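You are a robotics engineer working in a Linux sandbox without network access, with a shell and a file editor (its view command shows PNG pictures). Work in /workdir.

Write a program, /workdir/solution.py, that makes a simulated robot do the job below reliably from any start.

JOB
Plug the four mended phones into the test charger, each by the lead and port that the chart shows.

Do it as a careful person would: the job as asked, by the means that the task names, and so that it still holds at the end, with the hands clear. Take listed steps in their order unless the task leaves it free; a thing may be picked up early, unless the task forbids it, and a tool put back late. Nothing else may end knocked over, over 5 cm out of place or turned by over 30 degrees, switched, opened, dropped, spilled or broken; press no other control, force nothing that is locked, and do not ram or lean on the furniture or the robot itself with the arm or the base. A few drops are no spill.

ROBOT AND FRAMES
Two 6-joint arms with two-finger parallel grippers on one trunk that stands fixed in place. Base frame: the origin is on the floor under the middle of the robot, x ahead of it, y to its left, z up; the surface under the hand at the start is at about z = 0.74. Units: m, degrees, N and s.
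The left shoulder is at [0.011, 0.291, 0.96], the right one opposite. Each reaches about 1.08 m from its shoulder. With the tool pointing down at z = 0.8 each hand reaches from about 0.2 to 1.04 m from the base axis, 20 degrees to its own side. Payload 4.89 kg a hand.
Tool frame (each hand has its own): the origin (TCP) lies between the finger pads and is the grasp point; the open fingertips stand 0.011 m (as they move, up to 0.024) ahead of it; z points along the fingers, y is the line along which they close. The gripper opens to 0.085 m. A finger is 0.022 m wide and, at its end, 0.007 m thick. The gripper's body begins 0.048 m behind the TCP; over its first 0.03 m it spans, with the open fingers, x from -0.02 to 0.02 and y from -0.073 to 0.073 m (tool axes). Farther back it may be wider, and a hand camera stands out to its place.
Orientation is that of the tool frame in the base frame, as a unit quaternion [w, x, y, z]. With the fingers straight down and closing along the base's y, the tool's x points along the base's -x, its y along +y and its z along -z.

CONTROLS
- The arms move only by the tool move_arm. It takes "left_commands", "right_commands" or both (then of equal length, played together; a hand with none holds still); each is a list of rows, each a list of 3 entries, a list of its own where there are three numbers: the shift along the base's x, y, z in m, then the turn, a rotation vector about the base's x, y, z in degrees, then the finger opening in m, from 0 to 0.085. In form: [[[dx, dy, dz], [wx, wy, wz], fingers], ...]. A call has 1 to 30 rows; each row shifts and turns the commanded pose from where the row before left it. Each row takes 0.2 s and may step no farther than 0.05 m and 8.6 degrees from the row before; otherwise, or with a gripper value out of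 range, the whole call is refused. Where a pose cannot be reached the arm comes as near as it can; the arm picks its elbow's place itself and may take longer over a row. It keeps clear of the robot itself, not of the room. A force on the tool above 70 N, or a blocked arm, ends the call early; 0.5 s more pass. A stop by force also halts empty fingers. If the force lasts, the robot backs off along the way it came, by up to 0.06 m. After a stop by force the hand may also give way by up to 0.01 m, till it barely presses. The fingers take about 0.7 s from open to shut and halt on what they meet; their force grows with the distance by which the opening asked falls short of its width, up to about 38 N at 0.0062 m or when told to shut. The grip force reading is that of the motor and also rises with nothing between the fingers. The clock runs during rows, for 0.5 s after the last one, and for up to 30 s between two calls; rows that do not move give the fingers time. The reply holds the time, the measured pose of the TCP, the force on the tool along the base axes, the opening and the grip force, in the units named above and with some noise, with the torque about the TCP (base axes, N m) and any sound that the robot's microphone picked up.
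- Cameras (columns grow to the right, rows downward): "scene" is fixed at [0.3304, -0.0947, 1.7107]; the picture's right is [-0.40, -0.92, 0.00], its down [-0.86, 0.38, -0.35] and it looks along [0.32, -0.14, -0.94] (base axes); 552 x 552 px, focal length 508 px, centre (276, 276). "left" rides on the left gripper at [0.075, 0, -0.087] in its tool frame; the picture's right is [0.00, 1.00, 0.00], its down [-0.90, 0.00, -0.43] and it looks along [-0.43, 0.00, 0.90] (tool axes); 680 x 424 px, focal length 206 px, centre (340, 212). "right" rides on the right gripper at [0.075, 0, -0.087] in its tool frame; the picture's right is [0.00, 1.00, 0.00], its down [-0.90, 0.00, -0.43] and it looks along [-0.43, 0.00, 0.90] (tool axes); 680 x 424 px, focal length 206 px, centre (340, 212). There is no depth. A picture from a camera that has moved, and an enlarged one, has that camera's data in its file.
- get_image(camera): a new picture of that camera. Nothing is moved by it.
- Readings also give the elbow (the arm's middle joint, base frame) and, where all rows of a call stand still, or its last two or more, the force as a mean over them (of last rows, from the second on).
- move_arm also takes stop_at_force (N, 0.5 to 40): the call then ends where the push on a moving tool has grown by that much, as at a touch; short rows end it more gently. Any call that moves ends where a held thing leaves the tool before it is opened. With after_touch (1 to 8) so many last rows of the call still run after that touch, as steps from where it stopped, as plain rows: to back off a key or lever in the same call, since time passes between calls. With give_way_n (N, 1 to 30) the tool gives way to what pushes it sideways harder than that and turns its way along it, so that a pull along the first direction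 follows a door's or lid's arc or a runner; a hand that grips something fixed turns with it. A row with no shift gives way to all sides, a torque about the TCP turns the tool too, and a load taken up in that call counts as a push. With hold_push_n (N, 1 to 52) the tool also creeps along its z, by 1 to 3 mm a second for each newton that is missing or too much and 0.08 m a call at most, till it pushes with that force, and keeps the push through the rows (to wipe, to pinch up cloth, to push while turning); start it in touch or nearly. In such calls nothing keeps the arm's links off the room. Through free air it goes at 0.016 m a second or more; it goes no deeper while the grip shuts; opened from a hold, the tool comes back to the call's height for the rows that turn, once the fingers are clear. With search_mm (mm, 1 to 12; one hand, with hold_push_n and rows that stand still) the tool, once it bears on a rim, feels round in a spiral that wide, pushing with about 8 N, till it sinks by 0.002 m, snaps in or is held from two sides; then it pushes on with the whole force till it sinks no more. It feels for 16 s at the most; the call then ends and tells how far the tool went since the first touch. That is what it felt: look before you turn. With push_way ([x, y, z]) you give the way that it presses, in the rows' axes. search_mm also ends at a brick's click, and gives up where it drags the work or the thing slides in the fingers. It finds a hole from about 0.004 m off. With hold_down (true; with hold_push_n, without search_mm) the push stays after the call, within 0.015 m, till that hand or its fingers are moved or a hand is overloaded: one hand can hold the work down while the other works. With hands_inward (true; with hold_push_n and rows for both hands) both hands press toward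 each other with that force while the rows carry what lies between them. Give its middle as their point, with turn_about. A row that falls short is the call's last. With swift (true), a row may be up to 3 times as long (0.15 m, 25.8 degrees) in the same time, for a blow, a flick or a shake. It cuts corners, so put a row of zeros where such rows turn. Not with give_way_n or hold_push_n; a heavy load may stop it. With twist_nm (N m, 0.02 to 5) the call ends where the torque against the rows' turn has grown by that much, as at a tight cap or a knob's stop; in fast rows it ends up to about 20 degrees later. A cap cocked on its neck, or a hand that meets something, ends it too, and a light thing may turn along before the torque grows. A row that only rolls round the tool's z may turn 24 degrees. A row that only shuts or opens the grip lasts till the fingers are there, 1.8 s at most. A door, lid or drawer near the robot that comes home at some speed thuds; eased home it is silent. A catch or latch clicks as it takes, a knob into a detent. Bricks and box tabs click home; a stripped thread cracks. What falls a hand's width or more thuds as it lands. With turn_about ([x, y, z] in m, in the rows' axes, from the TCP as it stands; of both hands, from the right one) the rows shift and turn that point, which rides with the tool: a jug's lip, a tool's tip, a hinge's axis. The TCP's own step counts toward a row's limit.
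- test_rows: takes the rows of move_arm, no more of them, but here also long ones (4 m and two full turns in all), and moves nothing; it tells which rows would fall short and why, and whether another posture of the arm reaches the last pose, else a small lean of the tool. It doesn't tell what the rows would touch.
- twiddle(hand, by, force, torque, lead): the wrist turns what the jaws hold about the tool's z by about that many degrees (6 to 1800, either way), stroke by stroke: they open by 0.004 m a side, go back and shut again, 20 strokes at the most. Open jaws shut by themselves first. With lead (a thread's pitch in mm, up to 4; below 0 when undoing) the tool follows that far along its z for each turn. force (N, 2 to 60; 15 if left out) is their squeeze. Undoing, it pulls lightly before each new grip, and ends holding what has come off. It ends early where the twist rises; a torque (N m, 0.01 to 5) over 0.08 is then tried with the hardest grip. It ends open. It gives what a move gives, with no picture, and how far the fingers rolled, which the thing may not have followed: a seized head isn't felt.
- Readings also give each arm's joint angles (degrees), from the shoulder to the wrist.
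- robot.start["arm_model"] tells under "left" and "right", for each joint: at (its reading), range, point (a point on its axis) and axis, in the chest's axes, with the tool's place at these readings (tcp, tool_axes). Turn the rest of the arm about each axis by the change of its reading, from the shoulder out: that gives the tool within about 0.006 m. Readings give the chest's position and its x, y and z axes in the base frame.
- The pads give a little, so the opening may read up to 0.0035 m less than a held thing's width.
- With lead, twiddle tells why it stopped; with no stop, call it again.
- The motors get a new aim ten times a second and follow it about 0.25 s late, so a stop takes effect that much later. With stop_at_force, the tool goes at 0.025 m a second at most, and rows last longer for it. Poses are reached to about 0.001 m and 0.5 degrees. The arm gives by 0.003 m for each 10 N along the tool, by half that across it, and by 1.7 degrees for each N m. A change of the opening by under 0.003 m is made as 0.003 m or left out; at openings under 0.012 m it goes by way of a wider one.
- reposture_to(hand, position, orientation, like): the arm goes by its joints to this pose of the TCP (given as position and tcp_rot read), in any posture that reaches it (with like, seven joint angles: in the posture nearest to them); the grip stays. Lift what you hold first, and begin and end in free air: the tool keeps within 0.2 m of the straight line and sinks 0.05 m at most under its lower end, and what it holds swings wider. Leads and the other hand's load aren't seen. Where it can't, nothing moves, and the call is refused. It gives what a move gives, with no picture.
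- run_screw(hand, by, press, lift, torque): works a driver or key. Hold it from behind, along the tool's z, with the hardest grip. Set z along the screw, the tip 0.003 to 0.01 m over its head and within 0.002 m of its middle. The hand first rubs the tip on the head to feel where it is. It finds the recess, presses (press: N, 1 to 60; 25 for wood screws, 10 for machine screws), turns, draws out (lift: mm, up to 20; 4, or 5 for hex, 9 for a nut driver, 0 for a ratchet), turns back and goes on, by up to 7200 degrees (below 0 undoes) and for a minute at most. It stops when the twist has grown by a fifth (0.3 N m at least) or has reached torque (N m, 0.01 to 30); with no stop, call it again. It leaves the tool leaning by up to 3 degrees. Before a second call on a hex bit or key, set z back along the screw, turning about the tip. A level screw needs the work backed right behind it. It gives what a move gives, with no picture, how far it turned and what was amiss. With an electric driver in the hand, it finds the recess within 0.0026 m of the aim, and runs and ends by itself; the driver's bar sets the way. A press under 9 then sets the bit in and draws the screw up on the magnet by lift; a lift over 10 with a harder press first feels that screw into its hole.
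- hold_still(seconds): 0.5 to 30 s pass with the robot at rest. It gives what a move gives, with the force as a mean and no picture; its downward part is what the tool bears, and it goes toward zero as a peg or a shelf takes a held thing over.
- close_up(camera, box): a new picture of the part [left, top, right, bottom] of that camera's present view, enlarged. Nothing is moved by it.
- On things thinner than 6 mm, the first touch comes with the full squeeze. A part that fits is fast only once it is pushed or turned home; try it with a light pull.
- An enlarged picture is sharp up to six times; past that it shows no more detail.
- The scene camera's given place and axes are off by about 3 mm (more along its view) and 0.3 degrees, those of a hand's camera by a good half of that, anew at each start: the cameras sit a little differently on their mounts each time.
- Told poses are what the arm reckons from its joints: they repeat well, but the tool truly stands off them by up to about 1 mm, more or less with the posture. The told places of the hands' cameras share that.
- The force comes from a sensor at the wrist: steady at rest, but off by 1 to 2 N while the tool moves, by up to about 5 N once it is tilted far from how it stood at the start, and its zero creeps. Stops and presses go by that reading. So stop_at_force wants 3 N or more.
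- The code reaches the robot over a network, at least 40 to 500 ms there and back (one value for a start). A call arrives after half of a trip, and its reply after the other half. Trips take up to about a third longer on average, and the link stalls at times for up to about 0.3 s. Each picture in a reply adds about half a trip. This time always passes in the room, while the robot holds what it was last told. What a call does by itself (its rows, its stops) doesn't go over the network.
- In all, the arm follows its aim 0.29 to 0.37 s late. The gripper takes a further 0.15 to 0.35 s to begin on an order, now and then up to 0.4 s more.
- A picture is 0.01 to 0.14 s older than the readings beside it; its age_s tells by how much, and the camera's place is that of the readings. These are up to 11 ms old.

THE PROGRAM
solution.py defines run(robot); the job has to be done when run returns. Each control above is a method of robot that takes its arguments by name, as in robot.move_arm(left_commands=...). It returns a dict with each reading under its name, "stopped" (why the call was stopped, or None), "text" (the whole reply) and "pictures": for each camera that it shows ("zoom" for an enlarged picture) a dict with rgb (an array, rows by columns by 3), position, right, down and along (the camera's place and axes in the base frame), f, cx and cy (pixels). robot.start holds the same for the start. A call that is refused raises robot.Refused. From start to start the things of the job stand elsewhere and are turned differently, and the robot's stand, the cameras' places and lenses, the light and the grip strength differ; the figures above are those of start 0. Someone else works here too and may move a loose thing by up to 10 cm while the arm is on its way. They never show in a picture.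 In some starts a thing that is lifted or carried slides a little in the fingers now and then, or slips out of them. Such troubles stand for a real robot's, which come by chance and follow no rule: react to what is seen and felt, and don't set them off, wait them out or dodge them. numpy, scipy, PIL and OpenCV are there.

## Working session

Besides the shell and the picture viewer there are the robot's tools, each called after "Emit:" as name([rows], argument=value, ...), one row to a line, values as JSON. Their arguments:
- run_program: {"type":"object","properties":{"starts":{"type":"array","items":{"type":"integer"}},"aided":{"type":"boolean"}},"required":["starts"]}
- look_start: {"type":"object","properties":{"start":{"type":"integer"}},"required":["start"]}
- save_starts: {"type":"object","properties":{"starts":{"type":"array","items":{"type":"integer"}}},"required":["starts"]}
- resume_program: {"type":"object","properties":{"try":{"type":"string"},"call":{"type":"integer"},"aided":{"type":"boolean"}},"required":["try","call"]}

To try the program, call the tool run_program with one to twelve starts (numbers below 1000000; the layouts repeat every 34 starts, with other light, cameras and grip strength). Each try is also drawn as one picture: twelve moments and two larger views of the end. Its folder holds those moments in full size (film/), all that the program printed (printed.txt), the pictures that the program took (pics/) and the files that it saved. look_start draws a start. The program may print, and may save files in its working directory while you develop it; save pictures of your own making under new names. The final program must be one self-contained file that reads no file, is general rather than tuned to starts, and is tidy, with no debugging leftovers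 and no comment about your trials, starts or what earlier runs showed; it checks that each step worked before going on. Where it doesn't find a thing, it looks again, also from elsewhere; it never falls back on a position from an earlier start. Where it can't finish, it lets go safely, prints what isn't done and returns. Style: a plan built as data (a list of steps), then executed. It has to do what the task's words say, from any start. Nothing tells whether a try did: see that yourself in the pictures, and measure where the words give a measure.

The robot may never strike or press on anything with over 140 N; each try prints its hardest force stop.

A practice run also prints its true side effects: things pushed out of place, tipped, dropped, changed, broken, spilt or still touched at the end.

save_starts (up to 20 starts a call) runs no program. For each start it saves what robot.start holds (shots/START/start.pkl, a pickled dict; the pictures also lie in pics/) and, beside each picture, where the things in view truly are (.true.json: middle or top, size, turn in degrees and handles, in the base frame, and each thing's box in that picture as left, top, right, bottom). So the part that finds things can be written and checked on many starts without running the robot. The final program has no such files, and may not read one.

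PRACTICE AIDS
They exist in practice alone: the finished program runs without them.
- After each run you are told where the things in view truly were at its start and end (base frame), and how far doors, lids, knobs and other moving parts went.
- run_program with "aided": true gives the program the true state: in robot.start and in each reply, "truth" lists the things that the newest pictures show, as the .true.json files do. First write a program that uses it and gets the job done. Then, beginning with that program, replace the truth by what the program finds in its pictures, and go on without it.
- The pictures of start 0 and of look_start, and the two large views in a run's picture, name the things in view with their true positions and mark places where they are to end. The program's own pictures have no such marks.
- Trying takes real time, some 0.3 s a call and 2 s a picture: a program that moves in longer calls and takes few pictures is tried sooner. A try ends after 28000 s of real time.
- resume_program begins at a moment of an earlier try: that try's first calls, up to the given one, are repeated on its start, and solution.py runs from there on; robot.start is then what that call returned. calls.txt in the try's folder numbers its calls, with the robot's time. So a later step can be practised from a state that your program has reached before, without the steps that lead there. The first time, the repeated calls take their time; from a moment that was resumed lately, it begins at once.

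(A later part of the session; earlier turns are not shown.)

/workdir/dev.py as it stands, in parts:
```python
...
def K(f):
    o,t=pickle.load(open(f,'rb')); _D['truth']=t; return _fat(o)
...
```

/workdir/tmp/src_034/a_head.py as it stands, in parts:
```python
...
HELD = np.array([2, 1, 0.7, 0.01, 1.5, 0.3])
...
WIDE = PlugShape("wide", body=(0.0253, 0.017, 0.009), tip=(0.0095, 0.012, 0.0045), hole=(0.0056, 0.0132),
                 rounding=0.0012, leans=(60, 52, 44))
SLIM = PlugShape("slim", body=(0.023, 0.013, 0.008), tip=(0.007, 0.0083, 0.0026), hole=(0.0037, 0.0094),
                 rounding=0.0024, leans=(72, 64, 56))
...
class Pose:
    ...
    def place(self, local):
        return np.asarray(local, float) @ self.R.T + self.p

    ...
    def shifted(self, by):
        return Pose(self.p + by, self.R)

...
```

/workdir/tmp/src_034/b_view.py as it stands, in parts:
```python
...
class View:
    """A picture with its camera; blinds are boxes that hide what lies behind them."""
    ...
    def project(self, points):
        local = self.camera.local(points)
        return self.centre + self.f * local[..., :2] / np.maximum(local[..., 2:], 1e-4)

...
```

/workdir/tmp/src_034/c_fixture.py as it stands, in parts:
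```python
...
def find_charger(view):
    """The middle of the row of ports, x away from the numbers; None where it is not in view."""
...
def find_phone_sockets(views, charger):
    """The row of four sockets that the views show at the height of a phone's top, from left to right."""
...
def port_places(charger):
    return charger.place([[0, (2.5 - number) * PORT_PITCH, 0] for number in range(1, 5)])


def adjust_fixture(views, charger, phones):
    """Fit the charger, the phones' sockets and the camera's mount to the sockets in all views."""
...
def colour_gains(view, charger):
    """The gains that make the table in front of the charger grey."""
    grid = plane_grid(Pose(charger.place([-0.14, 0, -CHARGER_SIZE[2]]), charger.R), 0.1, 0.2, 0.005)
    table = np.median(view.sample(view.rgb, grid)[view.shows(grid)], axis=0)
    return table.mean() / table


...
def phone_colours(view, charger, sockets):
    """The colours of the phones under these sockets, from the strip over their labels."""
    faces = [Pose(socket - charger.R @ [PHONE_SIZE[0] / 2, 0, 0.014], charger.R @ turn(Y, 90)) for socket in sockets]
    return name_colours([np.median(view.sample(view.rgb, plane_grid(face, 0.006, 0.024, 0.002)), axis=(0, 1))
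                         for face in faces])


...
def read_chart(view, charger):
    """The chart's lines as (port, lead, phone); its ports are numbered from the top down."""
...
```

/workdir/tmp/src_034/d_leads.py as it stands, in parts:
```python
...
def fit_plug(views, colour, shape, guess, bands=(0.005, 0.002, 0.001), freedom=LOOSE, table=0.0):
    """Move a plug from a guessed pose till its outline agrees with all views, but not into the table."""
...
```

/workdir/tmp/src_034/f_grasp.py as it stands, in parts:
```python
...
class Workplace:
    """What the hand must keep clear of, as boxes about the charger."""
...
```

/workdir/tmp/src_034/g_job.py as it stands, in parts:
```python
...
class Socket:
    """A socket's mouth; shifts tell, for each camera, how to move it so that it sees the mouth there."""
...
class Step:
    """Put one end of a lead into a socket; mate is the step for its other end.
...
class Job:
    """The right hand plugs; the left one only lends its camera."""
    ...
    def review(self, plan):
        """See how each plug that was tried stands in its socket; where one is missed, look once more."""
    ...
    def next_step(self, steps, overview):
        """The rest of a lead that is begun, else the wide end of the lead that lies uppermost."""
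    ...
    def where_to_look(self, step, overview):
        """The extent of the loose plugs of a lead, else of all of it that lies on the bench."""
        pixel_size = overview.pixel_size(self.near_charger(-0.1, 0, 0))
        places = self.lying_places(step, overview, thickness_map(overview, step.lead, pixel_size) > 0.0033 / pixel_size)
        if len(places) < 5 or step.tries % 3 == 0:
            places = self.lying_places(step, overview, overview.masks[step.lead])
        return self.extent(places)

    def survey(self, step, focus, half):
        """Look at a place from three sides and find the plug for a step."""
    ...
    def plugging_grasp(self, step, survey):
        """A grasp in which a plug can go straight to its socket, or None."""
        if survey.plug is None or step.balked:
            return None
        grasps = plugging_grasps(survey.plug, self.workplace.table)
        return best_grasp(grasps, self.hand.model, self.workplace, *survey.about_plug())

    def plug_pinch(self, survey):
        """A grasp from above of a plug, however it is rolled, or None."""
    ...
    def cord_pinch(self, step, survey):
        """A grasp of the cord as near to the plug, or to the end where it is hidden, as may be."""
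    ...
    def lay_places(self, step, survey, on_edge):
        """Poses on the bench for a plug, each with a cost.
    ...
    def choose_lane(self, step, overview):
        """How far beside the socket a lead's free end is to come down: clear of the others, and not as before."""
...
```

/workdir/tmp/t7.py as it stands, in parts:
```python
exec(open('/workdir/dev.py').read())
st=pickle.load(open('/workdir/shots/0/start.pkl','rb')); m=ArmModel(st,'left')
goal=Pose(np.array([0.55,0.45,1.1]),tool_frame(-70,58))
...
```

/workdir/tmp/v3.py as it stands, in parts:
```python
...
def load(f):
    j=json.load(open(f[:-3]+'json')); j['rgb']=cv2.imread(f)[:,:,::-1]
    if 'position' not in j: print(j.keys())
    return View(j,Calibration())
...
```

```bash
cd /workdir && sed -n 360,710p src/g_job.py
```

```text
        if misfit > 0.35:
            raise Trouble("the plug no longer lies where it was seen")
        grasp.pose = grasp.pose.shifted(again.pose.p - plug.pose.p)
        step.balked = True
        self.close_on(grasp)
        if not self.holds_squarely(plug.shape):
            self.let_go()
            raise Trouble("the fingers did not get the plug by its sides")
        step.balked = False
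        hold = self.hand.pose.inverse() @ again.pose
        along = unit(hold.R[:, 0] * [1, 0, 1])
        return Pose(hold.p * [1, 0, 1], np.column_stack([along, Y, np.cross(along, Y)]))

    def plugging_grasp(self, step, survey):
        """A grasp in which a plug can go straight to its socket, or None."""
        if survey.plug is None or step.balked:
            return None
        grasps = plugging_grasps(survey.plug, self.workplace.table)
        return best_grasp(grasps, self.hand.model, self.workplace, *survey.about_plug())

    def plug_pinch(self, survey):
        """A grasp from above of a plug, however it is rolled, or None."""
        plug = survey.plug
        if plug is None or abs(plug.pose.R[2, 0]) > 0.8:
            return None
        breadth = np.abs(level_frame(plug.pose.p, plug.pose.R[:, 0]).R[:, 1] @ plug.pose.R) @ plug.shape.body
        grasps = pinches(plug.pose.p, plug.pose.R[:, 0], breadth, self.workplace.table)
        return best_grasp(grasps, self.hand.model, self.workplace, *survey.about_plug())

    def cord_pinch(self, step, survey):
        """A grasp of the cord as near to the plug, or to the end where it is hidden, as may be."""
        points, radii = survey.own
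        if len(points) < 10 or (survey.plug is None and step.tries == 1):
            raise Trouble("the lead is not to be seen")
        if survey.plug:
            end = survey.plug.pose.p
        else:
            lengths = lengths_along(points, points[np.argmin(radii)])
            end = points[np.argmax(np.where(np.isfinite(lengths), lengths, 0))]
        grasps = cord_pinches(points, radii, end, self.workplace.table)
        grasp = best_grasp(grasps, self.hand.model, self.workplace, *survey.about_cord())
        if grasp is None:
            raise Trouble("the lead cannot be taken as it lies")
        return grasp

    def room_beside(self, step, overview):
        """A function that tells how near the other leads come to some places on the bench."""
        tree = cKDTree(np.vstack([[9, 9, 9], self.bench_places(overview, overview.other_leads(step.lead))])[:, :2])
        return lambda places: tree.query(places[:, :2])[0].min()

    def lay_places(self, step, survey, on_edge):
        """Poses on the bench for a plug, each with a cost.

        A cord that comes down from a socket rolls its free plug as it winds, so that plug is to
        point toward the side that takes its roll away.
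        """
        tipping, best_bearing, best_heading = TIPPINGS[step.tipped % len(TIPPINGS)] if on_edge else (0, 10, 30)
        if step.anchor is None:
            now = self.charger.local(survey.plug.pose.p)[1] if survey.plug else 0
            return [(Pose(self.near_charger(x, y, 0), self.charger.R @ turn(Z, heading) @ turn(X, tipping)),
                     0.03 * abs(y - now) + abs(heading) / 1e4)
                    for x, y, heading in product((-0.07, -0.1, -0.13), np.arange(-0.24, 0.17, 0.02), (0, -40, 40))]
        foot = Pose(np.r_[step.anchor[:2], self.workplace.table], self.charger.R @ turn(Z, 180))
        if survey.plug and not on_edge:
            now = heading_of(survey.plug.pose.R[:, 0] @ foot.R)
            best_heading = np.clip(now + 2.5 * np.clip(survey.plug.roll, -25, 25), -60, 90)
            best_bearing = best_heading / 6
        places = [(Pose(foot.place(reach * turn(Z, bearing) @ X), foot.R @ turn(Z, heading) @ turn(X, tipping)),
                   0.0002 * (abs(heading - best_heading) + abs(bearing - best_bearing)) + 0.1 * abs(reach - 0.195))
                  for bearing, reach, heading in product(range(-45, 46, 10), (0.22, 0.19, 0.16), range(-85, 96, 15))]
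        return [(place, cost) for place, cost in places if np.linalg.norm(place.p - step.anchor) < TETHER]

    def lay_pose(self, step, survey, overview, grasp, on_edge):
        """The tool's pose that lays a plug where the hand has room and other leads are not near; and the plug's."""
        room, opening = self.room_beside(step, overview), self.hand.width + 0.01

        def cost(entry):
            place, extra = entry
            return extra - min(room(place.place([[-0.012, 0, 0], [0.008, 0, 0]])), 0.024)

        hold = self.hand.pose.inverse() @ grasp.part
        for place, _ in sorted(self.lay_places(step, survey, on_edge), key=cost):
            part = place.shifted(-min(grasp.behind, 0.06) * place.R[:, 0])
            tool = part @ hold.inverse()
            tool = tool.shifted(Z * (part.p[2] + 0.001 - lowest_fingertip(tool, opening)))
            if self.workplace.admits(self.hand.model, tool, opening):
                note("  lay_pose", self.charger.local(part.p).round(3), round(heading_of(part.R[:, 0])), round(Plug(SLIM, part, 0).roll))  #dbg
                return tool, place
        raise Trouble("there is no room to lay the plug")

    def hanging(self, place, orientation):
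        """The tool's pose, over the front of the bench, at which a lead hangs free beside a place."""
        return Pose(self.near_charger(-0.22, self.charger.local(place)[1], HANGING_HEIGHT), orientation)

    def way_to_bench(self, step, tool, place):
        """The tool's poses from over a pinched lead to over its new place; a loose lead hangs free between."""
        start = self.hand.pose
        if step.anchor is not None:
            return [start.shifted(0.04 * Z), tool.shifted(0.04 * Z), tool.shifted(0.012 * Z)]
        return [start.shifted(0.12 * Z), self.hanging(start.p, start.R),
                self.hanging(place.place([-0.2, 0, 0]), tool.R), tool.shifted(0.04 * Z), tool.shifted(0.012 * Z)]

    def lay_out(self, step, survey, overview, grasp):
        """Move a plug that cannot be taken as it lies to a free place, and tip it over if it is on edge."""
        note("  lay_out", round(grasp.behind, 3), round(grasp.cost, 1))  #dbg
        step.balked, way = False, []
        self.hover_over(grasp)
        self.close_on(grasp)
        try:
            if self.hand.width < 0.001:
                raise Trouble("the fingers did not get the lead")
            on_edge = not grasp.behind and self.hand.width < step.socket.shape.body[2] + 0.002
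            tool, place = self.lay_pose(step, survey, overview, grasp, on_edge)
            step.tipped += on_edge
            for pose in self.way_to_bench(step, tool, place):
                way.append(self.hand.pose)
                self.carry(self.hand.model.drawn_in(pose))
            self.hand.feel(-0.012 * Z, 4, 0.015)
        except Trouble:
            self.put_back(way) if way else self.let_go()
            raise
        self.let_go()

    def choose_lane(self, step, overview):
        """How far beside the socket a lead's free end is to come down: clear of the others, and not as before."""
        room = self.room_beside(step, overview)

        def worth(lane):
            track = step.socket.pose.place(np.linspace([-0.19, lane, 0], [-0.11, 0.75 * lane, 0], 5))
            repeats = sum(abs(lane - used) < 0.05 for used in step.lanes)
            return min(room(track), 0.035) - 0.1 * abs(lane) - 0.02 * repeats

        step.lanes.append(max(np.linspace(-0.12, 0.12, 13), key=worth))
        note("  lane", round(step.lanes[-1], 2), round(worth(step.lanes[-1]) + 0.02 + 0.1 * abs(step.lanes[-1]), 3))  #dbg
        return step.lanes[-1]

    def way_of_first_plug(self, step, overview, over):
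        """The tool's poses from a taken plug of a loose lead to over its socket.

        The lead hangs free, which takes it off the others and unwinds it, and then comes down with
        its other plug on a free part of the bench.
        """
        start, mouth, lane = self.hand.pose, step.socket.pose, self.choose_lane(step, overview)
        landing = mouth.place([0, lane, 0])
        return [self.hand.model.drawn_in(start.shifted(0.1 * Z)), self.hanging(start.p, start.R),
                self.hanging(landing, start.R), self.hanging(landing, over.R),
                over.shifted(mouth.R @ [-0.08, lane / 3, 0.01]), over]

    def way_of_second_plug(self, step, over):
        """The tool's poses from a taken plug to over its socket, within its cord's reach from the seated one."""
        start, table = self.hand.pose, self.workplace.table

        def at(x, y, height, orientation):
            return Pose(np.r_[step.socket.pose.place([x, y, 0])[:2], table + height], orientation)

        ahead, between, _ = step.socket.pose.local(step.anchor) * [1, 0.5, 1]
        ahead = min(ahead, 0) - 0.065
        return [start.shifted(0.06 * Z), at(ahead, between, 0.18, start.R), at(ahead, between, 0.2, over.R),
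                at(-0.07, 0, over.p[2] - table, over.R), over]

    # ------------------------------------------------------------ plugging

    def inspect(self, step, hold):
        """How the plug sits in the fingers, by both cameras; a small tilt is not believed."""
        shape = step.socket.shape
        views = [self.near_view(arm, step.socket, (self.hand.pose @ hold).p) for arm in (self.hand, self.watcher)]
        tool = self.hand.pose_in(views[0])
        guess = tool @ hold
        keep("inspect", (step.lead, shape.name, views, guess, tool))  #dbg
        plug = fit_plug(views, step.lead, shape, guess, freedom=HELD)
        note("  tilt", turn_between(guess.R, plug.pose.R).round(1))  #dbg
        if np.linalg.norm(turn_between(guess.R, plug.pose.R)) < 7.5:
            plug = fit_plug(views, step.lead, shape, guess, freedom=HELD * [1, 1, 1, 1, 0.05, 1])
        misfits = outline_misfit(views, step.lead, shape, plug.pose)
        show("inspect", views, step.lead, plug); note("  inspect", misfits.round(2), (1000 * guess.local(plug.pose.p)).round(1), turn_between(guess.R, plug.pose.R).round(1), tell(plug).split("|")[-1])  #dbg
        if not misfits[0] < 0.3:
            raise Trouble("the plug is not to be seen in the fingers")
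        return tool.inverse() @ plug.pose

    def line_up(self, step, hold):
        """Stand the plug upright over its socket; give its pose in the tool's frame."""
        for _ in range(3):
            if not self.holds_squarely(step.socket.shape):
                raise Trouble("the plug has slipped in the fingers")
            hold = self.inspect(step, hold)
            if self.workplace.clearance(self.hand.model, step.socket.seated @ hold.inverse(), self.hand.width) < -0.003:
                raise Trouble("the plug sits askew in the fingers")
            over = step.socket.plug_pose(INSPECTION_HEIGHT) @ hold.inverse()
            if np.linalg.norm(turn_between(self.hand.pose.R, over.R)) < 5:
                break
            self.hand.move(over, speed=0.08)
        return hold

    def depth(self, socket, hold):
        """How far the held plug's tip is below a socket's mouth."""
        return socket.plug_pose(0).p[2] - (self.hand.pose @ hold).p[2]

    def push(self, socket, hold, force):
        """Push the plug down; tell whether it is home: deep enough, after a snap or at a firm stop."""
        tip = socket.shape.tip[0]
        firm = self.hand.feel(-Z * (tip - self.depth(socket, hold) + force / 1200), force, 0.006)
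        note("  push", force, (1000 * socket.plug_pose(0).local((self.hand.pose @ hold).p)).round(1), self.hand.reading.get("heard"), self.hand.width)  #dbg
        short = tip - self.depth(socket, hold)
        return short < 0.0013 and (self.hand.heard("snap") or (firm and force > 30 and short > -0.0025))

    def push_home(self, step, hold):
        """Try the socket's middle, then places about it, till the plug goes in."""
        socket = step.socket
        for offsets in PROBES:
            hold = self.line_up(step, hold)
            self.hand.settle(socket.plug_pose(0.003) @ hold.inverse())
            for aside in np.diff(offsets, axis=0, prepend=0):
                if aside.any():
                    self.hand.nudge(socket.pose.R @ [*aside, 0])
                if self.push(socket, hold, 20) or (self.depth(socket, hold) > 0.0014 and self.push(socket, hold, 34)):
                    return
                slid = self.depth(socket, hold) > 0.005
                self.hand.nudge(Z * (self.depth(socket, hold) + 0.003))
                if slid:
                    break
            self.hand.move(socket.plug_pose(INSPECTION_HEIGHT) @ hold.inverse(), speed=0.05)
        raise Trouble("the plug does not go in")

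    def leave_socket(self):
        """Let go, draw back, and point the fingers down so that a cord that lies on them slides off."""
        self.let_go()
        self.park_watcher()
        self.hand.shift(-0.08 * self.charger.R[:, 0], guard=SNAG_FORCE)
        place = self.near_charger(-0.2, self.charger.local(self.hand.pose.p)[1], 0.18)
        self.hand.move(Pose(place, tool_frame(0, 0)), speed=0.1)

    def take_seated(self, step):
        """Take a plug that stands in its socket; give its pose in the tool's frame."""
        shape = step.socket.shape
        hold = hold_of(shape, shape.leans[0])
        plug = step.socket.seated.shifted(step.gap * Z)
        grasp = Grasp(plug @ hold.inverse(), shape.body[1] + 0.012, 0, plug)
        self.hover_over(grasp)
        self.close_on(grasp)
        if not self.holds_squarely(shape):
            self.leave_socket()
            raise Trouble("the fingers did not get the seated plug")
        return hold

    def press_again(self, step):
        """Push on a plug that stands in its socket short of home."""
        step.pressed = True
        self.push(step.socket, self.take_seated(step), 40)
        self.leave_socket()

    def insert(self, step, overview, hold):
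        """Carry a taken plug to its socket, push it home and leave it there."""
        over, way = step.socket.plug_pose(INSPECTION_HEIGHT) @ hold.inverse(), []
        loose = step.anchor is None
        poses = self.way_of_first_plug(step, overview, over) if loose else self.way_of_second_plug(step, over)
        try:
            for pose in poses:
                way.append(self.hand.pose)
                self.carry(pose)
            way.append(self.hand.pose)
            self.post_watcher(step.socket.shape)
            self.push_home(step, hold)
        except Trouble:
            self.put_back(way)
            raise
        self.leave_socket()

    def plug_again(self, step, overview):
        """Draw a plug from its socket and put it back, so that the rest of its lead comes to lie anew."""
        note("  plug_again")  #dbg
        hold = self.take_seated(step)
        self.hand.shift(0.015 * Z, speed=0.02)
        self.hand.shift(self.charger.R @ [-0.04, 0, 0.02], speed=0.05)
        step.pressed = step.mate.balked = False
        self.insert(step, overview, hold)

    def plug_in(self, step, overview):
        """Plug a loose plug in if it can be taken for that as it lies; else make it lie better."""
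        survey = self.find_plug(step, overview)
        grasp = self.plugging_grasp(step, survey)
        note("  grasp", grasp and (round(grasp.cost, 1), grasp.opening))  #dbg
        if grasp:
            self.insert(step, overview, self.take(step, survey, grasp))
            return
        grasp = self.plug_pinch(survey)
        if grasp is None:
            whole = self.survey(step, *self.extent(self.lying_places(step, overview, overview.masks[step.lead])))
            survey = replace(whole, plug=survey.plug or whole.plug)
            grasp = self.plug_pinch(survey)
        if step.anchor is not None and (grasp is None or step.tries % 4 == 0):
            self.plug_again(step.mate, overview)
        else:
            self.lay_out(step, survey, overview, grasp or self.cord_pinch(step, survey))

    def attempt(self, step, overview):
        """Do the next thing for a step, by where its plug is and what has been tried."""
        if step.gap is None:
            self.plug_in(step, overview)
        elif step.pressed:
            self.plug_again(step, overview)
        else:
            self.press_again(step)

    def recover(self):
        """After a mishap, let go, and draw the hand a little toward the free room before the charger."""
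        with suppress(Trouble):
            self.park_watcher()
        if self.hand.opening == 0:
            with suppress(Trouble):
                self.let_go()
        with suppress(Trouble):
            self.hand.shift(0.04 * unit(self.near_charger(-0.2, 0, 0.4) - self.hand.pose.p), speed=0.08)

    def carry_out(self, plan):
        """Work at the open steps, looking after each try at what is done, till none is left."""
        self.sight_sockets([step.socket for step in plan])
        idle = 0
        while idle < 4:
            idle += 1
            try:
                self.review(plan)
                steps = open_steps(plan)
                if not steps:
                    return
                overview = self.overview()
                step = self.next_step(steps, overview)
                note("STEP", step, step.tries, clock(self.hand))  #dbg
                step.tries, idle = step.tries + 1, 0
                self.attempt(step, overview)
            except Trouble as trouble:
                print(f"Mishap: {trouble}.")
                note("  TROUBLE", trouble)  #dbg
                self.recover()


def run(robot):
    robot = watched(robot)  #dbg
    job = Job(robot)
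    try:
        plan = job.make_plan()
        job.carry_out(plan)
    except Trouble as trouble:
        print(f"Not done: {trouble}.")
        return
    for step in plan:
        if not step.done:
            print(f"Not done: {step}.")
```

```bash
cd /workdir && for s in 43 50; do echo == $s; grep -E "STEP|TROUBLE|lay_out|plug_again|grasp|spot|lay_pose" runs/034_start$s/log.txt | cut -c1-150; done | head -190
```

```text
== 43
STEP the yellow lead into port 1 0 (76.1, 5, 49)
  spot 0.08 0.38 wide p[ 0.6388 -0.0528  0.7441] head -13 pitch 0 roll -0
  spot 0.26 0.14 wide p[ 0.6275 -0.1023  0.7454] head -14 pitch 0 roll -35
  spot 0.08 0.36 wide p[ 0.6388 -0.0528  0.7441] head -13 pitch 0 roll -0
  grasp (np.float64(1.3), 0.029)
STEP the yellow lead into the pink phone 0 (197.3, 14, 88)
  spot 0.14 1.0 slim p[ 0.5942 -0.0566  0.7485] head -178 pitch -9 roll 86
  grasp None
  lay_out 0.0 0.0
  lay_pose [-0.189  0.083 -0.036] -145 -52
STEP the yellow lead into the pink phone 1 (254.4, 17, 116)
  spot 0.12 1.0 slim p[ 0.5417 -0.083   0.7444] head -164 pitch 0 roll 2
  grasp (np.float64(0.3), 0.025)
STEP the blue lead into port 2 0 (344.0, 21, 153)
  spot 0.09 0.34 wide p[ 0.668  -0.1715  0.7444] head -13 pitch 0 roll 0
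  spot 0.29 0.1 wide p[ 0.6564 -0.22    0.7443] head -13 pitch 0 roll 7
  grasp (np.float64(1.0), 0.029)
STEP the blue lead into the white phone 0 (462.5, 28, 191)
  spot 0.11 1.0 slim p[ 0.5944 -0.1196  0.7512] head 180 pitch -25 roll 86
  grasp None
  lay_out 0.0 0.0
  lay_pose [-0.184 -0.027 -0.036] -145 -52
STEP the blue lead into the white phone 1 (522.1, 32, 219)
  spot 0.08 1.0 slim p[ 0.5474 -0.196   0.7459] head -168 pitch -8 roll 2
  grasp (np.float64(0.1), 0.025)
STEP the orange lead into port 3 0 (611.0, 35, 256)
  spot 0.09 0.33 wide p[ 0.5742 -0.2889  0.7444] head -14 pitch -0 roll 3
  spot 0.3 0.09 wide p[ 0.5622 -0.3374  0.7444] head -16 pitch 0 roll 4
  spot 0.08 0.33 wide p[ 0.5745 -0.289   0.7443] head -14 pitch 0 roll 3
  spot 0.29 0.09 wide p[ 0.5625 -0.3375  0.7441] head -15 pitch 0 roll 3
  grasp (np.float64(1.2), 0.029)
STEP the orange lead into the green phone 0 (745.4, 47, 301)
  spot 0.12 1.0 slim p[ 0.5942 -0.1619  0.7512] head -175 pitch -26 roll 90
  grasp None
  lay_out 0.0 0.0
  lay_pose [-0.184 -0.071 -0.036] -130 -52
STEP the orange lead into the green phone 1 (804.1, 50, 329)
  spot 0.08 1.0 slim p[ 0.5504 -0.2394  0.745 ] head -171 pitch -5 roll 2
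  grasp (np.float64(0.1), 0.025)
STEP the red lead into port 4 0 (892.7, 54, 367)
  spot 0.11 0.3 wide p[0.6024 0.0456 0.7456] head -17 pitch 0 roll -8
  spot 0.32 0.11 wide p[ 0.5878 -0.0026  0.7474] head -18 pitch 0 roll -90
  spot 0.09 0.34 wide p[0.6027 0.0456 0.7446] head -17 pitch 0 roll -3
  spot 0.28 0.09 wide p[ 0.5885 -0.0016  0.7461] head -17 pitch 0 roll 37
  grasp (np.float64(0.8), 0.029)
STEP the red lead into the black phone 0 (1034.7, 65, 411)
  spot 0.12 1.0 slim p[ 0.5941 -0.2059  0.7509] head -175 pitch -25 roll 90
  grasp None
  lay_out 0.0 0.0
  lay_pose [-0.189 -0.083 -0.036] -130 -52
STEP the red lead into the black phone 1 (1092.2, 69, 439)
  spot 0.11 1.0 slim p[ 0.5345 -0.2401  0.7507] head -160 pitch -24 roll 89
  grasp None
  lay_out 0.0 0.1
  lay_pose [-0.189 -0.083 -0.036] 140 -52
STEP the red lead into the black phone 2 (1147.1, 73, 467)
  spot 0.11 1.0 slim p[ 0.5283 -0.2428  0.7513] head 171 pitch -25 roll 90
  spot 0.11 1.0 slim p[ 0.5285 -0.2427  0.7515] head 170 pitch -25 roll -90
  grasp None
  lay_out 0.0 0.1
  lay_pose [-0.184 -0.017 -0.036] -145 -52
STEP the red lead into the black phone 3 (1211.9, 78, 501)
  spot 0.13 1.0 slim p[ 0.5383 -0.1719  0.7512] head 173 pitch -27 roll -88
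  grasp None
  plug_again
STEP the red lead into the black phone 4 (1328.3, 83, 544)
  spot 0.11 1.0 slim p[ 0.5908 -0.2571  0.7524] head -163 pitch -30 roll -77
  grasp None
  lay_out 0.0 0.1
  lay_pose [-0.172  0.014 -0.036] 125 52
STEP the red lead into the black phone 5 (1385.4, 86, 572)
  spot 0.09 1.0 slim p[ 0.5556 -0.1467  0.7474] head -179 pitch -15 roll -3
  spot 0.09 1.0 slim p[ 0.5557 -0.1466  0.747 ] head -180 pitch -15 roll -1
  grasp (np.float64(0.0), 0.025)
== 50
STEP the yellow lead into port 1 0 (79.6, 5, 49)
  spot 0.11 0.39 wide p[ 0.7118 -0.0493  0.7454] head 11 pitch -0 roll -0
  spot 0.26 0.17 wide p[ 0.7214 -0.0983  0.7452] head 10 pitch 0 roll -0
  spot 0.26 0.23 wide p[ 0.7213 -0.0985  0.7456] head 9 pitch 0 roll -5
  spot 0.08 0.38 wide p[ 0.7119 -0.0493  0.7453] head 11 pitch -0 roll -0
  spot 0.26 0.15 wide p[ 0.7213 -0.0984  0.7467] head 11 pitch 0 roll 90
  grasp (np.float64(1.5), 0.029)
STEP the yellow lead into the pink phone 0 (216.4, 16, 93)
  spot 0.14 1.0 slim p[ 0.6958 -0.0736  0.7492] head -171 pitch -9 roll 87
  grasp None
  lay_out 0.0 0.1
  lay_pose [-0.189  0.049 -0.036] -145 -52
STEP the yellow lead into the pink phone 1 (274.8, 19, 121)
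  spot 0.13 1.0 slim p[ 0.6434 -0.1171  0.7448] head -157 pitch 0 roll 1
  spot 0.18 1.0 slim p[ 0.6449 -0.1165  0.7447] head -157 pitch 0 roll 0
  grasp (np.float64(1.4), 0.025)
STEP the blue lead into port 2 0 (368.2, 23, 158)
  spot 0.08 0.35 wide p[ 0.6949 -0.1697  0.7455] head 6 pitch -0 roll 0
  spot 0.3 0.1 wide p[ 0.7005 -0.2195  0.7453] head 4 pitch -0 roll 0
  spot 0.07 0.35 wide p[ 0.6953 -0.1699  0.7453] head 6 pitch -0 roll -0
  spot 0.29 0.09 wide p[ 0.7007 -0.22    0.747 ] head 5 pitch 0 roll -90
  grasp (np.float64(1.4), 0.029)
STEP the blue lead into the white phone 0 (505.8, 35, 203)
  spot 0.08 1.0 slim p[ 0.707  -0.1382  0.7494] head 178 pitch -5 roll -67
  grasp None
  lay_out 0.0 0.0
  lay_pose [-0.184 -0.027 -0.036] -145 -52
STEP the blue lead into the white phone 1 (566.1, 38, 231)
  spot 0.1 1.0 slim p[ 0.6522 -0.1865  0.7474] head -169 pitch -0 roll 90
  grasp None
  lay_out 0.0 0.1
  lay_pose [-0.189  0.005 -0.036] 125 -52
STEP the blue lead into the white phone 2 (624.9, 41, 260)
  spot 0.08 1.0 slim p[ 0.6521 -0.153   0.7469] head 162 pitch 0 roll 18
  spot 0.09 1.0 slim p[ 0.6519 -0.1529  0.7465] head 162 pitch -0 roll 11
  grasp (np.float64(2.1), 0.025)
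  TROUBLE the fingers did not get the plug by its sides
STEP the blue lead into the white phone 3 (683.9, 46, 292)
  spot 0.08 1.0 slim p[ 0.6521 -0.1535  0.7469] head 163 pitch -0 roll 16
  grasp None
  plug_again
STEP the blue lead into the white phone 4 (813.5, 50, 338)
  spot 0.09 1.0 slim p[ 0.6871 -0.1845  0.7485] head 149 pitch -0 roll 66
  grasp None
  lay_out 0.0 0.2
  lay_pose [-0.184  0.071 -0.036] -145 -52
STEP the orange lead into port 3 0 (871.7, 53, 366)
  spot 0.08 0.32 wide p[ 0.8157 -0.3538  0.7459] head -16 pitch 0 roll 2
  spot 0.28 0.1 wide p[ 0.7994 -0.4     0.7485] head 149 pitch 14 roll -6
  grasp (np.float64(0.6), 0.029)
STEP the orange lead into the green phone 0 (1003.4, 61, 408)
  spot 0.09 1.0 slim p[ 0.7013 -0.1758  0.7485] head 173 pitch -20 roll -0
  grasp (np.float64(0.0), 0.025)
STEP the red lead into port 4 0 (1099.5, 65, 449)
  spot 0.08 0.33 wide p[0.7045 0.0379 0.7452] head -14 pitch -0 roll -0
  spot 0.29 0.1 wide p[ 0.694  -0.0101  0.7449] head -12 pitch -0 roll 0
  spot 0.08 0.33 wide p[0.7046 0.0377 0.7453] head -13 pitch 0 roll -0
  spot 0.29 0.1 wide p[ 0.6927 -0.0107  0.7476] head -14 pitch 0 roll 38
  grasp (np.float64(1.3), 0.029)
STEP the red lead into the black phone 0 (1250.6, 79, 497)
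  spot 0.09 1.0 slim p[ 0.7037 -0.2205  0.7489] head 171 pitch -21 roll -0
  grasp (np.float64(0.0), 0.025)
STEP the blue lead into the white phone 5 (1359.0, 84, 544)
  spot 0.08 1.0 slim p[ 0.6559 -0.0772  0.7478] head 139 pitch -0 roll 89
  spot 0.09 1.0 slim p[ 0.6558 -0.0772  0.7475] head 139 pitch 0 roll -90
  grasp None
  lay_out 0.0 0.2
  lay_pose [-0.219  0.041 -0.036] 125 52
STEP the blue lead into the white phone 6 (1426.2, 88, 578)
  spot 0.11 1.0 slim p[ 0.6247 -0.1348  0.7473] head 161 pitch -0 roll 89
  grasp None
  lay_out 0.0 0.1
  lay_pose [-0.184 -0.027 -0.036] -145 -52
STEP the blue lead into the white phone 7 (1486.3, 92, 606)
  spot 0.09 1.0 slim p[ 0.6491 -0.1779  0.7475] head 173 pitch -0 roll -90
  grasp None
  plug_again
STEP the blue lead into the white phone 8 (1605.6, 96, 649)
  spot 0.08 1.0 slim p[ 0.6783 -0.0797  0.7454] head 176 pitch -1 roll -0
  spot 0.09 1.0 slim p[ 0.678  -0.0798  0.7455] head 176 pitch -2 roll -0
  grasp (np.float64(0.0), 0.025)
STEP the yellow lead into the pink phone 2 (1707.6, 100, 692)
```

```bash
cd /workdir && for s in 38 39 40 43 44 45 46 47 48 49 50 51; do echo "$s steps $(grep -c STEP runs/034_start$s/log.txt) lay $(grep -c lay_out runs/034_start$s/log.txt) again $(grep -c plug_again runs/034_start$s/log.txt) push40 $(grep -c 'push 40' runs/034_start$s/log.txt) trouble $(grep -c TROUBLE runs/034_start$s/log.txt) maxtries $(grep STEP runs/034_start$s/log.txt | awk '{print $(NF-1)}' | sort -n | tail -1) last $(tail -1 runs/034_start$s/calls.txt | cut -c1-60)"; done
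```

```text
38 steps 13 lay 5 again 0 push40 0 trouble 0 maxtries 61, last 494 1051.1 s close_up
39 steps 11 lay 3 again 0 push40 0 trouble 0 maxtries 65, last 453 1162.8 s close_up
40 steps 9 lay 1 again 0 push40 0 trouble 0 maxtries 51, last 386 1077.8 s close_up
43 steps 16 lay 7 again 1 push40 0 trouble 0 maxtries 86, last 613 1479.5 s close_up
44 steps 11 lay 1 again 0 push40 1 trouble 1 maxtries 62, last 437 1230.1 s close_up
45 steps 13 lay 5 again 0 push40 0 trouble 0 maxtries 66, last 502 1165.3 s close_up
46 steps 10 lay 1 again 0 push40 0 trouble 1 maxtries 60, last 438 1071.7 s close_up
47 steps 9 lay 0 again 0 push40 1 trouble 0 maxtries 56, last 373 883.4 s close_up
48 steps 9 lay 1 again 0 push40 0 trouble 0 maxtries 53, last 382 889.2 s close_up
49 steps 11 lay 3 again 0 push40 0 trouble 0 maxtries 68, last 453 995.3 s close_up
50 steps 18 lay 6 again 2 push40 1 trouble 1 maxtries 100, last 707 1746.7 s close_up
51 steps 8 lay 0 again 0 push40 0 trouble 0 maxtries 47, last 354 870.5 s close_up
```

```bash
cd /workdir && grep -h TROUBLE runs/03[0-4]_*/log.txt | cut -c1-90 | sort | uniq -c | sort -rn; cat tmp/t6.py; cat dbg.py | head -80; ls runs/034_start43 | head -30
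```

```text
     20   TROUBLE the lead cannot be taken as it lies
     10   TROUBLE the fingers came down on something
      8   TROUBLE the fingers did not get the plug by its sides
      5   TROUBLE its plug is not to be seen
      3   TROUBLE the plug sits askew in the fingers
      2   TROUBLE the right hand was held up on its way
      1   TROUBLE the plug is not to be seen in the fingers
      1   TROUBLE the plug does not go in
      1   TROUBLE the fingers did not get the lead
      1   TROUBLE stopped in row 9 (right hand): the held thing left the tool; the commanded pose 
exec(open('/workdir/dev.py').read())
os.chdir('/workdir/tmp')
def note(*a): pass
class Fake:
    class Refused(Exception): pass
    def __init__(s,n):
        s.start=pickle.load(open(f'/workdir/shots/{n}/start.pkl','rb')); s.r=dict(s.start); s.m={h:ArmModel(s.start,h) for h in ('left','right')}; s.rows=0; s.w=None; s.low=9; s.bad=0
    def move_arm(s,**k):
        h='left' if 'left_commands' in k else 'right'; r=s.r=dict(s.r,stopped=None)
        w,*v=r[h+'_tcp_rot']; P=Pose(np.array(r[h+'_position']),Rotation.from_quat([*v,w]).as_matrix()); q=None
        for i,(d,t,o) in enumerate(k[h+'_commands']):
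            assert np.linalg.norm(d)<=.05 and np.linalg.norm(t)<=8.6
            P=Pose(P.p+d,Rotation.from_rotvec(np.radians(t)).as_matrix()@P.R); s.rows+=1
            if i%2 and i<len(k[h+'_commands'])-1: continue
            q=s.m[h].solve(P)
            if q is None or abs(q[5])>175: s.bad+=1
            elif h=='right' and s.w: s.low=min(s.low,s.w.clearance(s.m[h],P,o))
        x,y,z,w=Rotation.from_matrix(P.R).as_quat(); r[h+'_tcp_rot']=[w,x,y,z]; r[h+'_position']=P.p; r[h+'_width']=o if o else 0.008
        if q is not None: r[h+'_joint angles']=np.insert(q,2,0)
        return r
    def rep(s,*a):
        if s.bad or s.low<0.0005 or '-v' in sys.argv: print('  ',*a,'unreachable rows' if s.bad else 'ok',s.bad,'clear',round(s.low,3))
        s.low=9; s.bad=0
Arm.close_up=lambda *a: None
def snap(*a): pass
Job.push_home=lambda s,st,hold: s.hand.move(st.socket.seated@hold.inverse())
Job.holds_squarely=lambda *a: True
none=(np.zeros((0,3)),np.zeros(0))
for n,c in ((0,[.726,-.165,.776]),(0,[.826,-.265,.776]),(0,[.826,-.165,.776]),(0,[.726,-.265,.776])):
    print(c)
    f=Fake(n); j=Job(f); j.park_watcher(); j.charger=ch=Pose(np.array(c),np.eye(3)); H=j.hand
    ph=ch.place([[.077,y,.11] for y in (.123,.041,-.041,-.123)]); f.w=j.workplace=Workplace(ch,ph)
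    H.move(Pose(np.array(SEARCH_PLACES[0]),tool_frame(0,0)))
    H.aim_camera(j.near_charger(-0.22,.05,.32), tool_frame(0, 62))
    for sh in (SLIM,WIDE): j.post_watcher(sh); print('  post',ch.local((j.watcher.pose@j.watcher.camera).p),j.watcher.joints)
    j.park_watcher(); f.rep('setup')
    for places in REVIEW_PLACES:
        for p in places: j.look_from(j.near_charger(*p), j.near_charger(0.04, 0, 0.105),.1); f.rep('review',p)
    j.overview(); f.rep('overview')
    for fx,fy in ((-.15,0),(0,-.25),(-.05,.23),(-.24,-.1)):
        for S in SURVEY_PLACES:
            j.overview()
            for x,y,h in S: j.look_from(j.near_charger(x, np.clip(fy + y, -0.21 + 0.12 * (y >= 0), 0.34), h), j.near_charger(fx,fy,0), .1); f.rep('survey',fx,fy,x,y)
    j.bench_places=lambda *a: np.zeros((0,3))
    class OV: other_leads=lambda s,c: None
    for k,kp in ((0,1),(3,2),(2,3)):
        wide=Step('red',Socket('p',WIDE,Pose(port_places(ch)[k],ch.R))); slim=Step('red',Socket('q',SLIM,Pose(ph[kp],ch.R))); wide.mate,slim.mate=slim,wide
        for st,head,pos,roll in ((wide,20,(-.1,.05),0),(wide,77,(-.13,.2),0),(wide,-10,(0,-.25),0),(wide,-23,(0.05,.2),0),(wide,150,(-.1,-.1),90),(slim,-135,(-.15,.02),0),(slim,100,(-.1,.1),90),(slim,-160,(-.2,-.05),90),(slim,-160,(-.2,-.05),-20)):
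            wide.gap=0 if st is slim else None
            pl=Plug(st.socket.shape,Pose(j.near_charger(*pos,.0045 if not roll else .0065),turn(Z,head)@turn(X,roll)),0); sv=Survey(pl,[],none,none)
            j.overview()
            g=best_grasp(plugging_grasps(pl,.74),H.model,j.workplace,*none)
            if g:
                j.hover_over(g); H.move(g.pose)
                H.grip(0); j.insert(st,OV(),hold_of(st.socket.shape,st.socket.shape.leans[0])); j.rise(); f.rep('carry',k,head,pos,roll); j.overview()
            elif abs(roll)<30: print('   no grasp',k,head,pos,roll)
            try: j.plug_pinch(sv) and j.lay_out(st,sv,OV(),j.plug_pinch(sv)); j.rise()
            except Trouble as t: print('   trouble',t,k,head,pos)
            f.rep('lay',k,head,pos,roll)
        for st in (wide,slim):
            st.gap=0.004; j.overview(); j.press_again(st); j.rise(); f.rep('press',k,st.socket.name)

        wide.gap=0; j.overview(); j.plug_again(wide,OV()); j.rise(); f.rep('hang',k)

# ---- debug helpers
import pickle, time as _time
np.set_printoptions(precision=4, suppress=True, linewidth=200)
_D = {"n": 0, "truth": {}}
def note(*a):
    with open("log.txt", "a") as f: print(*a, file=f)
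def clock(arm): return arm.reading["time"], round(_time.process_time()), _D.get("calls")
def _slim(o):
    if isinstance(o, View):
        return dict(view=True, rgb=np.clip(o.rgb, 0, 255).astype(np.uint8), cam=(o.camera.p, o.camera.R), f=o.f, centre=o.centre,
                    blinds=[(b.pose.p, b.pose.R, b.size) for b in o.blinds])
    if isinstance(o, Pose): return dict(pose=True, p=o.p, R=o.R)
    if isinstance(o, (list, tuple)): return [_slim(x) for x in o]
    return o
def keep(name, obj):
    _D["n"] += 1
    pickle.dump((_slim(obj), dict(_D["truth"])), open(f"k{_D['n']:03d}_{name}.pkl", "wb")); note("  kept", _D["n"], name)
def tell(plug):
    R = plug.pose.R
    s = f"{plug.shape.name} p{plug.pose.p} head {heading_of(R[:,0]):.0f} pitch {np.degrees(np.arcsin(R[2,0])):.0f} roll {plug.roll:.0f}"
    ts = [t for n, t in _D["truth"].items() if n.endswith("plug")]
    if ts:
        t = min(ts, key=lambda t: np.linalg.norm(np.array(t["centre"]) - plug.pose.p))
        c = plug.pose.place([0.001 if plug.shape is WIDE else -0.00075, 0, 0])
        s += f" | {t['name']} err {(1000*(c-t['centre'])).round(1)}"
    return s
def draw(view, colour, plug, size=300):
    im = np.ascontiguousarray(np.clip(view.rgb, 0, 255).astype(np.uint8)[:, :, ::-1])
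    c = view.project(plug.pose.p); h = 0.04 / view.pixel_size(plug.pose.p); k = size / (2 * h)
    M = np.array([[k, 0, size / 2 - k * c[0]], [0, k, size / 2 - k * c[1]]])
    im = cv2.warpAffine(im, M, (size, size), flags=cv2.INTER_CUBIC)
    px = np.stack(np.meshgrid(np.arange(size), np.arange(size)), -1).reshape(-1, 2)
    g = outline_gaps(plug.shape, plug.pose, view, view.rays((px - size / 2) / k + c)).reshape(size, size)
    cs, _ = cv2.findContours((g < 0).astype(np.uint8), cv2.RETR_LIST, cv2.CHAIN_APPROX_NONE)
    cv2.drawContours(im, cs, -1, (0, 255, 0), 1)
    cv2.circle(im, tuple(((view.project(plug.tip) - c) * k + size / 2).astype(int).tolist()), 2, (255, 0, 255), -1)
    return im
def show(name, views, colour, plug):
    _D["n"] += 1
    cv2.imwrite(f"s{_D['n']:03d}_{name}.png", np.hstack([draw(v, colour, plug) for v in views]))
import signal, faulthandler
def _bark(*a): raise RuntimeError("watchdog: computing for too long")
class watched:
    CAP = 3300
    def __init__(s, robot):
        s._r = robot; s.start = robot.start; s.Refused = robot.Refused; s._see(robot.start); _D["calls"] = 0; s._t0 = _time.time(); s._hang = open('hang.txt', 'w')
        try: signal.signal(signal.SIGVTALRM, _bark); s._sig = True
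        except ValueError: s._sig = False
        s._arm()
    def _arm(s):
        if s._sig: signal.setitimer(signal.ITIMER_VIRTUAL, 90)
        faulthandler.dump_traceback_later(900, exit=True, file=s._hang)
    def _see(s, r):
        t = r.get("truth")
        if t:
            for x in (t if isinstance(t, list) else t["things"]): _D["truth"][x["name"]] = x
        return r
    def __getattr__(s, n):
        def call(**k):
            _D["calls"] += 1
            if _time.time() - s._t0 > s.CAP: raise RuntimeError("watchdog: real time is up")
            s._arm()
            return s._see(getattr(s._r, n)(**k))
        return call

def snap(job, name):
    _D["n"] += 1
    p = job.hand.pose.p
    v = job.watcher.close_up(np.r_[p[:2], (p[2] + 0.74) / 2], max((p[2] - 0.74) / 2 + 0.06, 0.13))
    cv2.imwrite(f"w{_D['n']:03d}_{name}.jpg", np.clip(v.rgb, 0, 255).astype(np.uint8)[:, :, ::-1])
calls.txt
film
film.png
hang.txt
k001_survey.pkl
k004_inspect.pkl
k006_survey.pkl
k008_survey.pkl
k011_inspect.pkl
k013_survey.pkl
k016_inspect.pkl
k018_survey.pkl
k020_survey.pkl
k023_inspect.pkl
k025_survey.pkl
k026_survey.pkl
k029_inspect.pkl
k031_survey.pkl
k033_survey.pkl
k036_inspect.pkl
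k038_survey.pkl
k039_survey.pkl
k042_inspect.pkl
k044_survey.pkl
k046_survey.pkl
k048_survey.pkl
k049_survey.pkl
k051_survey.pkl
k053_inspect.pkl
k055_survey.pkl
```

```bash
cd /workdir && grep -l -E "no longer|moved" runs/*/log.txt runs/*/printed.txt 2>/dev/null | head; grep -h "hover" runs/03[0-4]_*/log.txt | awk '{print $2}' | sort -n | tail -5; cat dev.py; python3 - <<'E'
import json,glob
f=glob.glob('/workdir/shots/0/pics/*scene*.true.json')+glob.glob('/workdir/shots/0/*scene*.true.json')
d=json.load(open(f[0]))
for t in (d if isinstance(d,list) else d['things']): print(t)
E
```

```text
0.14
0.15
0.18
0.2
0.21
import glob,pickle,sys,time,os,json
sys.path.insert(0,"/workdir")
src=''.join(open(f).read() for f in sorted(glob.glob('/workdir/src/*.py')))
open('/workdir/tmp/all_src.py','w').write(src)
exec(compile(src,'/workdir/tmp/all_src.py','exec'))
np.set_printoptions(precision=4, suppress=True, linewidth=170)
def LV(run,n,cal=None): return View(pickle.load(open(f'/workdir/runs/{run}/{n}.pkl','rb'))[0],cal or Calibration())
def paint(v):
    im=np.clip(v.rgb,0,255).astype(np.uint8)[:,:,::-1]//2
    for c,col in zip(LEAD_COLOURS,((0,255,255),(255,128,0),(0,140,255),(0,0,255))): im[v.masks[c]]=col
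    return np.ascontiguousarray(im)
exec(open('/workdir/dbg.py').read())
def note(*a): print(*a)
def _fat(o):
    if isinstance(o,dict) and o.get('view'):
        v=View.__new__(View); v.rgb=o['rgb'].astype(np.float32); v.camera=v.told=Pose(*o['cam']); v.f=o['f']; v.strictness=1.0; v.centre=o['centre']; v.blinds=[Box(Pose(p,R),s) for p,R,s in o['blinds']]; return v
    if isinstance(o,dict) and o.get('pose'): return Pose(o['p'],o['R'])
    if isinstance(o,list): return [_fat(x) for x in o]
    return o
def K(f):
    o,t=pickle.load(open(f,'rb')); _D['truth']=t; return _fat(o)
SH={'wide':WIDE,'slim':SLIM}
{'name': 'yellow lead', 'centre': [0.534, -0.126, 0.743], 'corners': [[0.478, -0.101, 0.742], [0.493, -0.163, 0.746], [0.618, -0.14, 0.744], [0.607, -0.094, 0.745]], 'top_z': 0.746, 'box': [218, 313, 276, 388]}
{'name': 'wide yellow plug', 'centre': [0.627, -0.091, 0.744], 'size': [0.017, 0.009, 0.043], 'yaw': -80.0, 'tilt': 90, 'foot_top_z': [0.74, 0.749], 'box': [206, 308, 221, 327]}
{'name': 'slim yellow plug', 'centre': [0.636, -0.139, 0.744], 'size': [0.013, 0.008, 0.038], 'yaw': -86.0, 'tilt': 90, 'foot_top_z': [0.74, 0.748], 'box': [229, 296, 240, 313]}
{'name': 'blue lead', 'centre': [0.534, -0.196, 0.742], 'corners': [[0.48, -0.219, 0.742], [0.606, -0.239, 0.744], [0.616, -0.189, 0.744], [0.482, -0.164, 0.742]], 'top_z': 0.744, 'box': [260, 299, 307, 375]}
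{'name': 'wide blue plug', 'centre': [0.636, -0.194, 0.744], 'size': [0.017, 0.009, 0.043], 'yaw': -104.0, 'tilt': 90, 'foot_top_z': [0.74, 0.749], 'box': [255, 284, 266, 304]}
{'name': 'slim blue plug', 'centre': [0.624, -0.243, 0.744], 'size': [0.013, 0.008, 0.038], 'yaw': -104.0, 'tilt': 90, 'foot_top_z': [0.74, 0.748], 'box': [281, 281, 289, 299]}
{'name': 'orange lead', 'centre': [0.483, -0.274, 0.742], 'corners': [[0.427, -0.29, 0.741], [0.549, -0.325, 0.744], [0.564, -0.277, 0.744], [0.445, -0.228, 0.742]], 'top_z': 0.744, 'box': [308, 308, 354, 382]}
{'name': 'wide orange plug', 'centre': [0.584, -0.284, 0.744], 'size': [0.017, 0.009, 0.043], 'yaw': -110.0, 'tilt': 90, 'foot_top_z': [0.74, 0.749], 'box': [308, 289, 317, 311]}
{'name': 'slim orange plug', 'centre': [0.566, -0.331, 0.744], 'size': [0.013, 0.008, 0.038], 'yaw': -110.0, 'tilt': 90, 'foot_top_z': [0.74, 0.748], 'box': [334, 289, 341, 308]}
{'name': 'red lead', 'centre': [0.644, 0.032, 0.742], 'corners': [[0.59, 0.06, 0.742], [0.596, -0.002, 0.742], [0.726, 0.013, 0.744], [0.72, 0.063, 0.744]], 'top_z': 0.744, 'box': [123, 295, 178, 368]}
{'name': 'wide red plug', 'centre': [0.741, 0.064, 0.744], 'size': [0.017, 0.009, 0.043], 'yaw': -86.0, 'tilt': 90, 'foot_top_z': [0.74, 0.749], 'box': [113, 287, 127, 307]}
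{'name': 'slim red plug', 'centre': [0.744, 0.014, 0.744], 'size': [0.013, 0.008, 0.038], 'yaw': -86.0, 'tilt': 90, 'foot_top_z': [0.74, 0.748], 'box': [138, 278, 149, 295]}
{'name': 'plus contact', 'centre': [0.622, 0.121, 0.755], 'size': [0.004, 0.04, 0.018], 'yaw': -90.0, 'tilt': 0, 'foot_top_z': [0.746, 0.764], 'box': [103, 352, 114, 373]}
{'name': 'heat sensor', 'centre': [0.686, 0.115, 0.755], 'size': [0.016, 0.006, 0.018], 'yaw': -90.0, 'tilt': 0, 'foot_top_z': [0.746, 0.764], 'box': [98, 327, 107, 334]}
{'name': 'white phone', 'centre': [0.803, -0.042, 0.816], 'size': [0.068, 0.014, 0.14], 'yaw': -90.0, 'tilt': 0, 'foot_top_z': [0.746, 0.886], 'box': [126, 212, 173, 252]}
{'name': 'bridge contact', 'centre': [0.556, 0.121, 0.755], 'size': [0.004, 0.04, 0.018], 'yaw': -90.0, 'tilt': 0, 'foot_top_z': [0.746, 0.764], 'box': [113, 384, 124, 407]}
```

```bash
cd /workdir && cat > tmp/fz.py <<'E'
exec(open('/workdir/dev.py').read())
os.chdir('/workdir/tmp')
import traceback, warnings
def note(*a): pass
def show(*a): pass
def keep(*a): pass
rng=np.random.default_rng(int(sys.argv[1]))
files=sorted(glob.glob('/workdir/runs/03[34]_*/k*_survey.pkl'))
start=pickle.load(open('/workdir/shots/0/start.pkl','rb'))
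class R:
    class Refused(Exception): pass
R.start=start
def spoil(v,mode):
    w=View.__new__(View); w.__dict__.update({k:x for k,x in v.__dict__.items() if k not in('masks','grey')}); im=v.rgb.copy(); h,wd=im.shape[:2]
    if mode=='blank': im[:]=128
    elif mode=='black': im[:]=0
    elif mode=='noise': im=rng.uniform(0,255,im.shape).astype(np.float32)
    elif mode=='patch':
        for _ in range(6):
            x,y=rng.integers(0,wd),rng.integers(0,h); im[max(y-60,0):y+60,max(x-60,0):x+60]=128
    elif mode=='tiny':
        keepm=np.zeros((h,wd),bool); c=v.project(FOC).astype(int); r=rng.integers(3,40); keepm[max(c[1]-r,0):c[1]+r,max(c[0]-r,0):c[0]+r]=True; im[~keepm]=128
    elif mode=='shift': w.camera=v.camera.shifted(rng.normal(0,0.02,3))
    elif mode=='full': im[:]=[(220,200,30),(30,80,220),(230,110,20),(220,30,30)][rng.integers(4)]
    w.rgb=im; return w
bad=0; t0=time.time()
while time.time()-t0<400:
    f=files[rng.integers(len(files))]; lead,shape,views,FOC=K(f)
    mode=rng.choice(['blank','black','noise','patch','patch','tiny','tiny','tiny','shift','full']); which=rng.random(3)<0.7
    vs=[spoil(v,mode) if k else v for v,k in zip(views,which)]
    j=Job(R); j.charger=ch=Pose(np.array([.77,-.2,.776]),np.eye(3)); ph=ch.place([[.077,y,.11] for y in (.123,.041,-.041,-.123)]); j.workplace=Workplace(ch,ph)
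    wide=Step(lead,Socket('p',WIDE,Pose(port_places(ch)[0],ch.R))); slim=Step(lead,Socket('q',SLIM,Pose(ph[1],ch.R))); wide.mate,slim.mate=slim,wide
    st=wide if shape=='wide' else slim; st.tries=2
    if st is slim: wide.gap=0; wide.tries=1
    import itertools; it=itertools.cycle(vs); j.look_from=lambda *a: next(it); j.rise=lambda: None
    def t(name,fn):
        global bad
        t1=time.time()
        try: r=fn()
        except Trouble: r=None
        except Exception as e: bad+=1; print('CRASH',name,mode,which,f,repr(e),traceback.format_exc().splitlines()[-4:-1]); r=None
        if time.time()-t1>15: print('slow',name,mode,round(time.time()-t1))
        return r
    sv=t('survey',lambda:j.survey(st,FOC,.1))
    if sv:
        t('pg',lambda:j.plugging_grasp(st,sv)); t('pp',lambda:j.plug_pinch(sv)); t('cp',lambda:j.cord_pinch(st,sv)); t('lp',lambda:j.lay_places(st,sv,False))
    t('next',lambda:j.next_step([wide],vs[0])); t('wtl',lambda:j.where_to_look(st,vs[0])); t('lane',lambda:j.choose_lane(st,vs[0]))
    t('review',lambda:j.review([wide,slim]))
    t('fit',lambda:fit_plug(vs[:2],lead,WIDE,Pose(FOC,np.eye(3)),freedom=HELD))
    if rng.random()<.3:
        t('fc',lambda:find_charger(vs[0])); t('chart',lambda:read_chart(vs[0],ch)); t('gains',lambda:colour_gains(vs[0],ch))
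        t('adj',lambda:adjust_fixture(vs,ch,find_phone_sockets(vs,ch))); t('pc',lambda:phone_colours(vs[0],ch,ph))
    print('.',end='',flush=True)
print('bad',bad)
E
nproc; for k in 1 2; do timeout 560 python3 tmp/fz.py $k > tmp/fz$k.txt 2>&1 & done; wait; cut -c1-420 tmp/fz1.txt | head -30; cut -c1-420 tmp/fz2.txt | head -30
```

```text
2
../workdir/tmp/all_src.py:392: RuntimeWarning: invalid value encountered in divide
  shares = np.array(samples) / np.max(np.min(samples, axis=1))
...../workdir/tmp/all_src.py:387: RuntimeWarning: invalid value encountered in divide
  return table.mean() / table
...........
numpy/_core/fromnumeric.py:3860: RuntimeWarning: Mean of empty slice.
  return _methods._mean(a, axis=axis, dtype=dtype,
numpy/_core/_methods.py:136: RuntimeWarning: invalid value encountered in divide
  ret = um.true_divide(
...................................................................bad 0
../workdir/tmp/all_src.py:392: RuntimeWarning: invalid value encountered in divide
  shares = np.array(samples) / np.max(np.min(samples, axis=1))
....................../workdir/tmp/all_src.py:387: RuntimeWarning: invalid value encountered in divide
  return table.mean() / table
..........................................slow survey patch 17
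................................................bad 0
```

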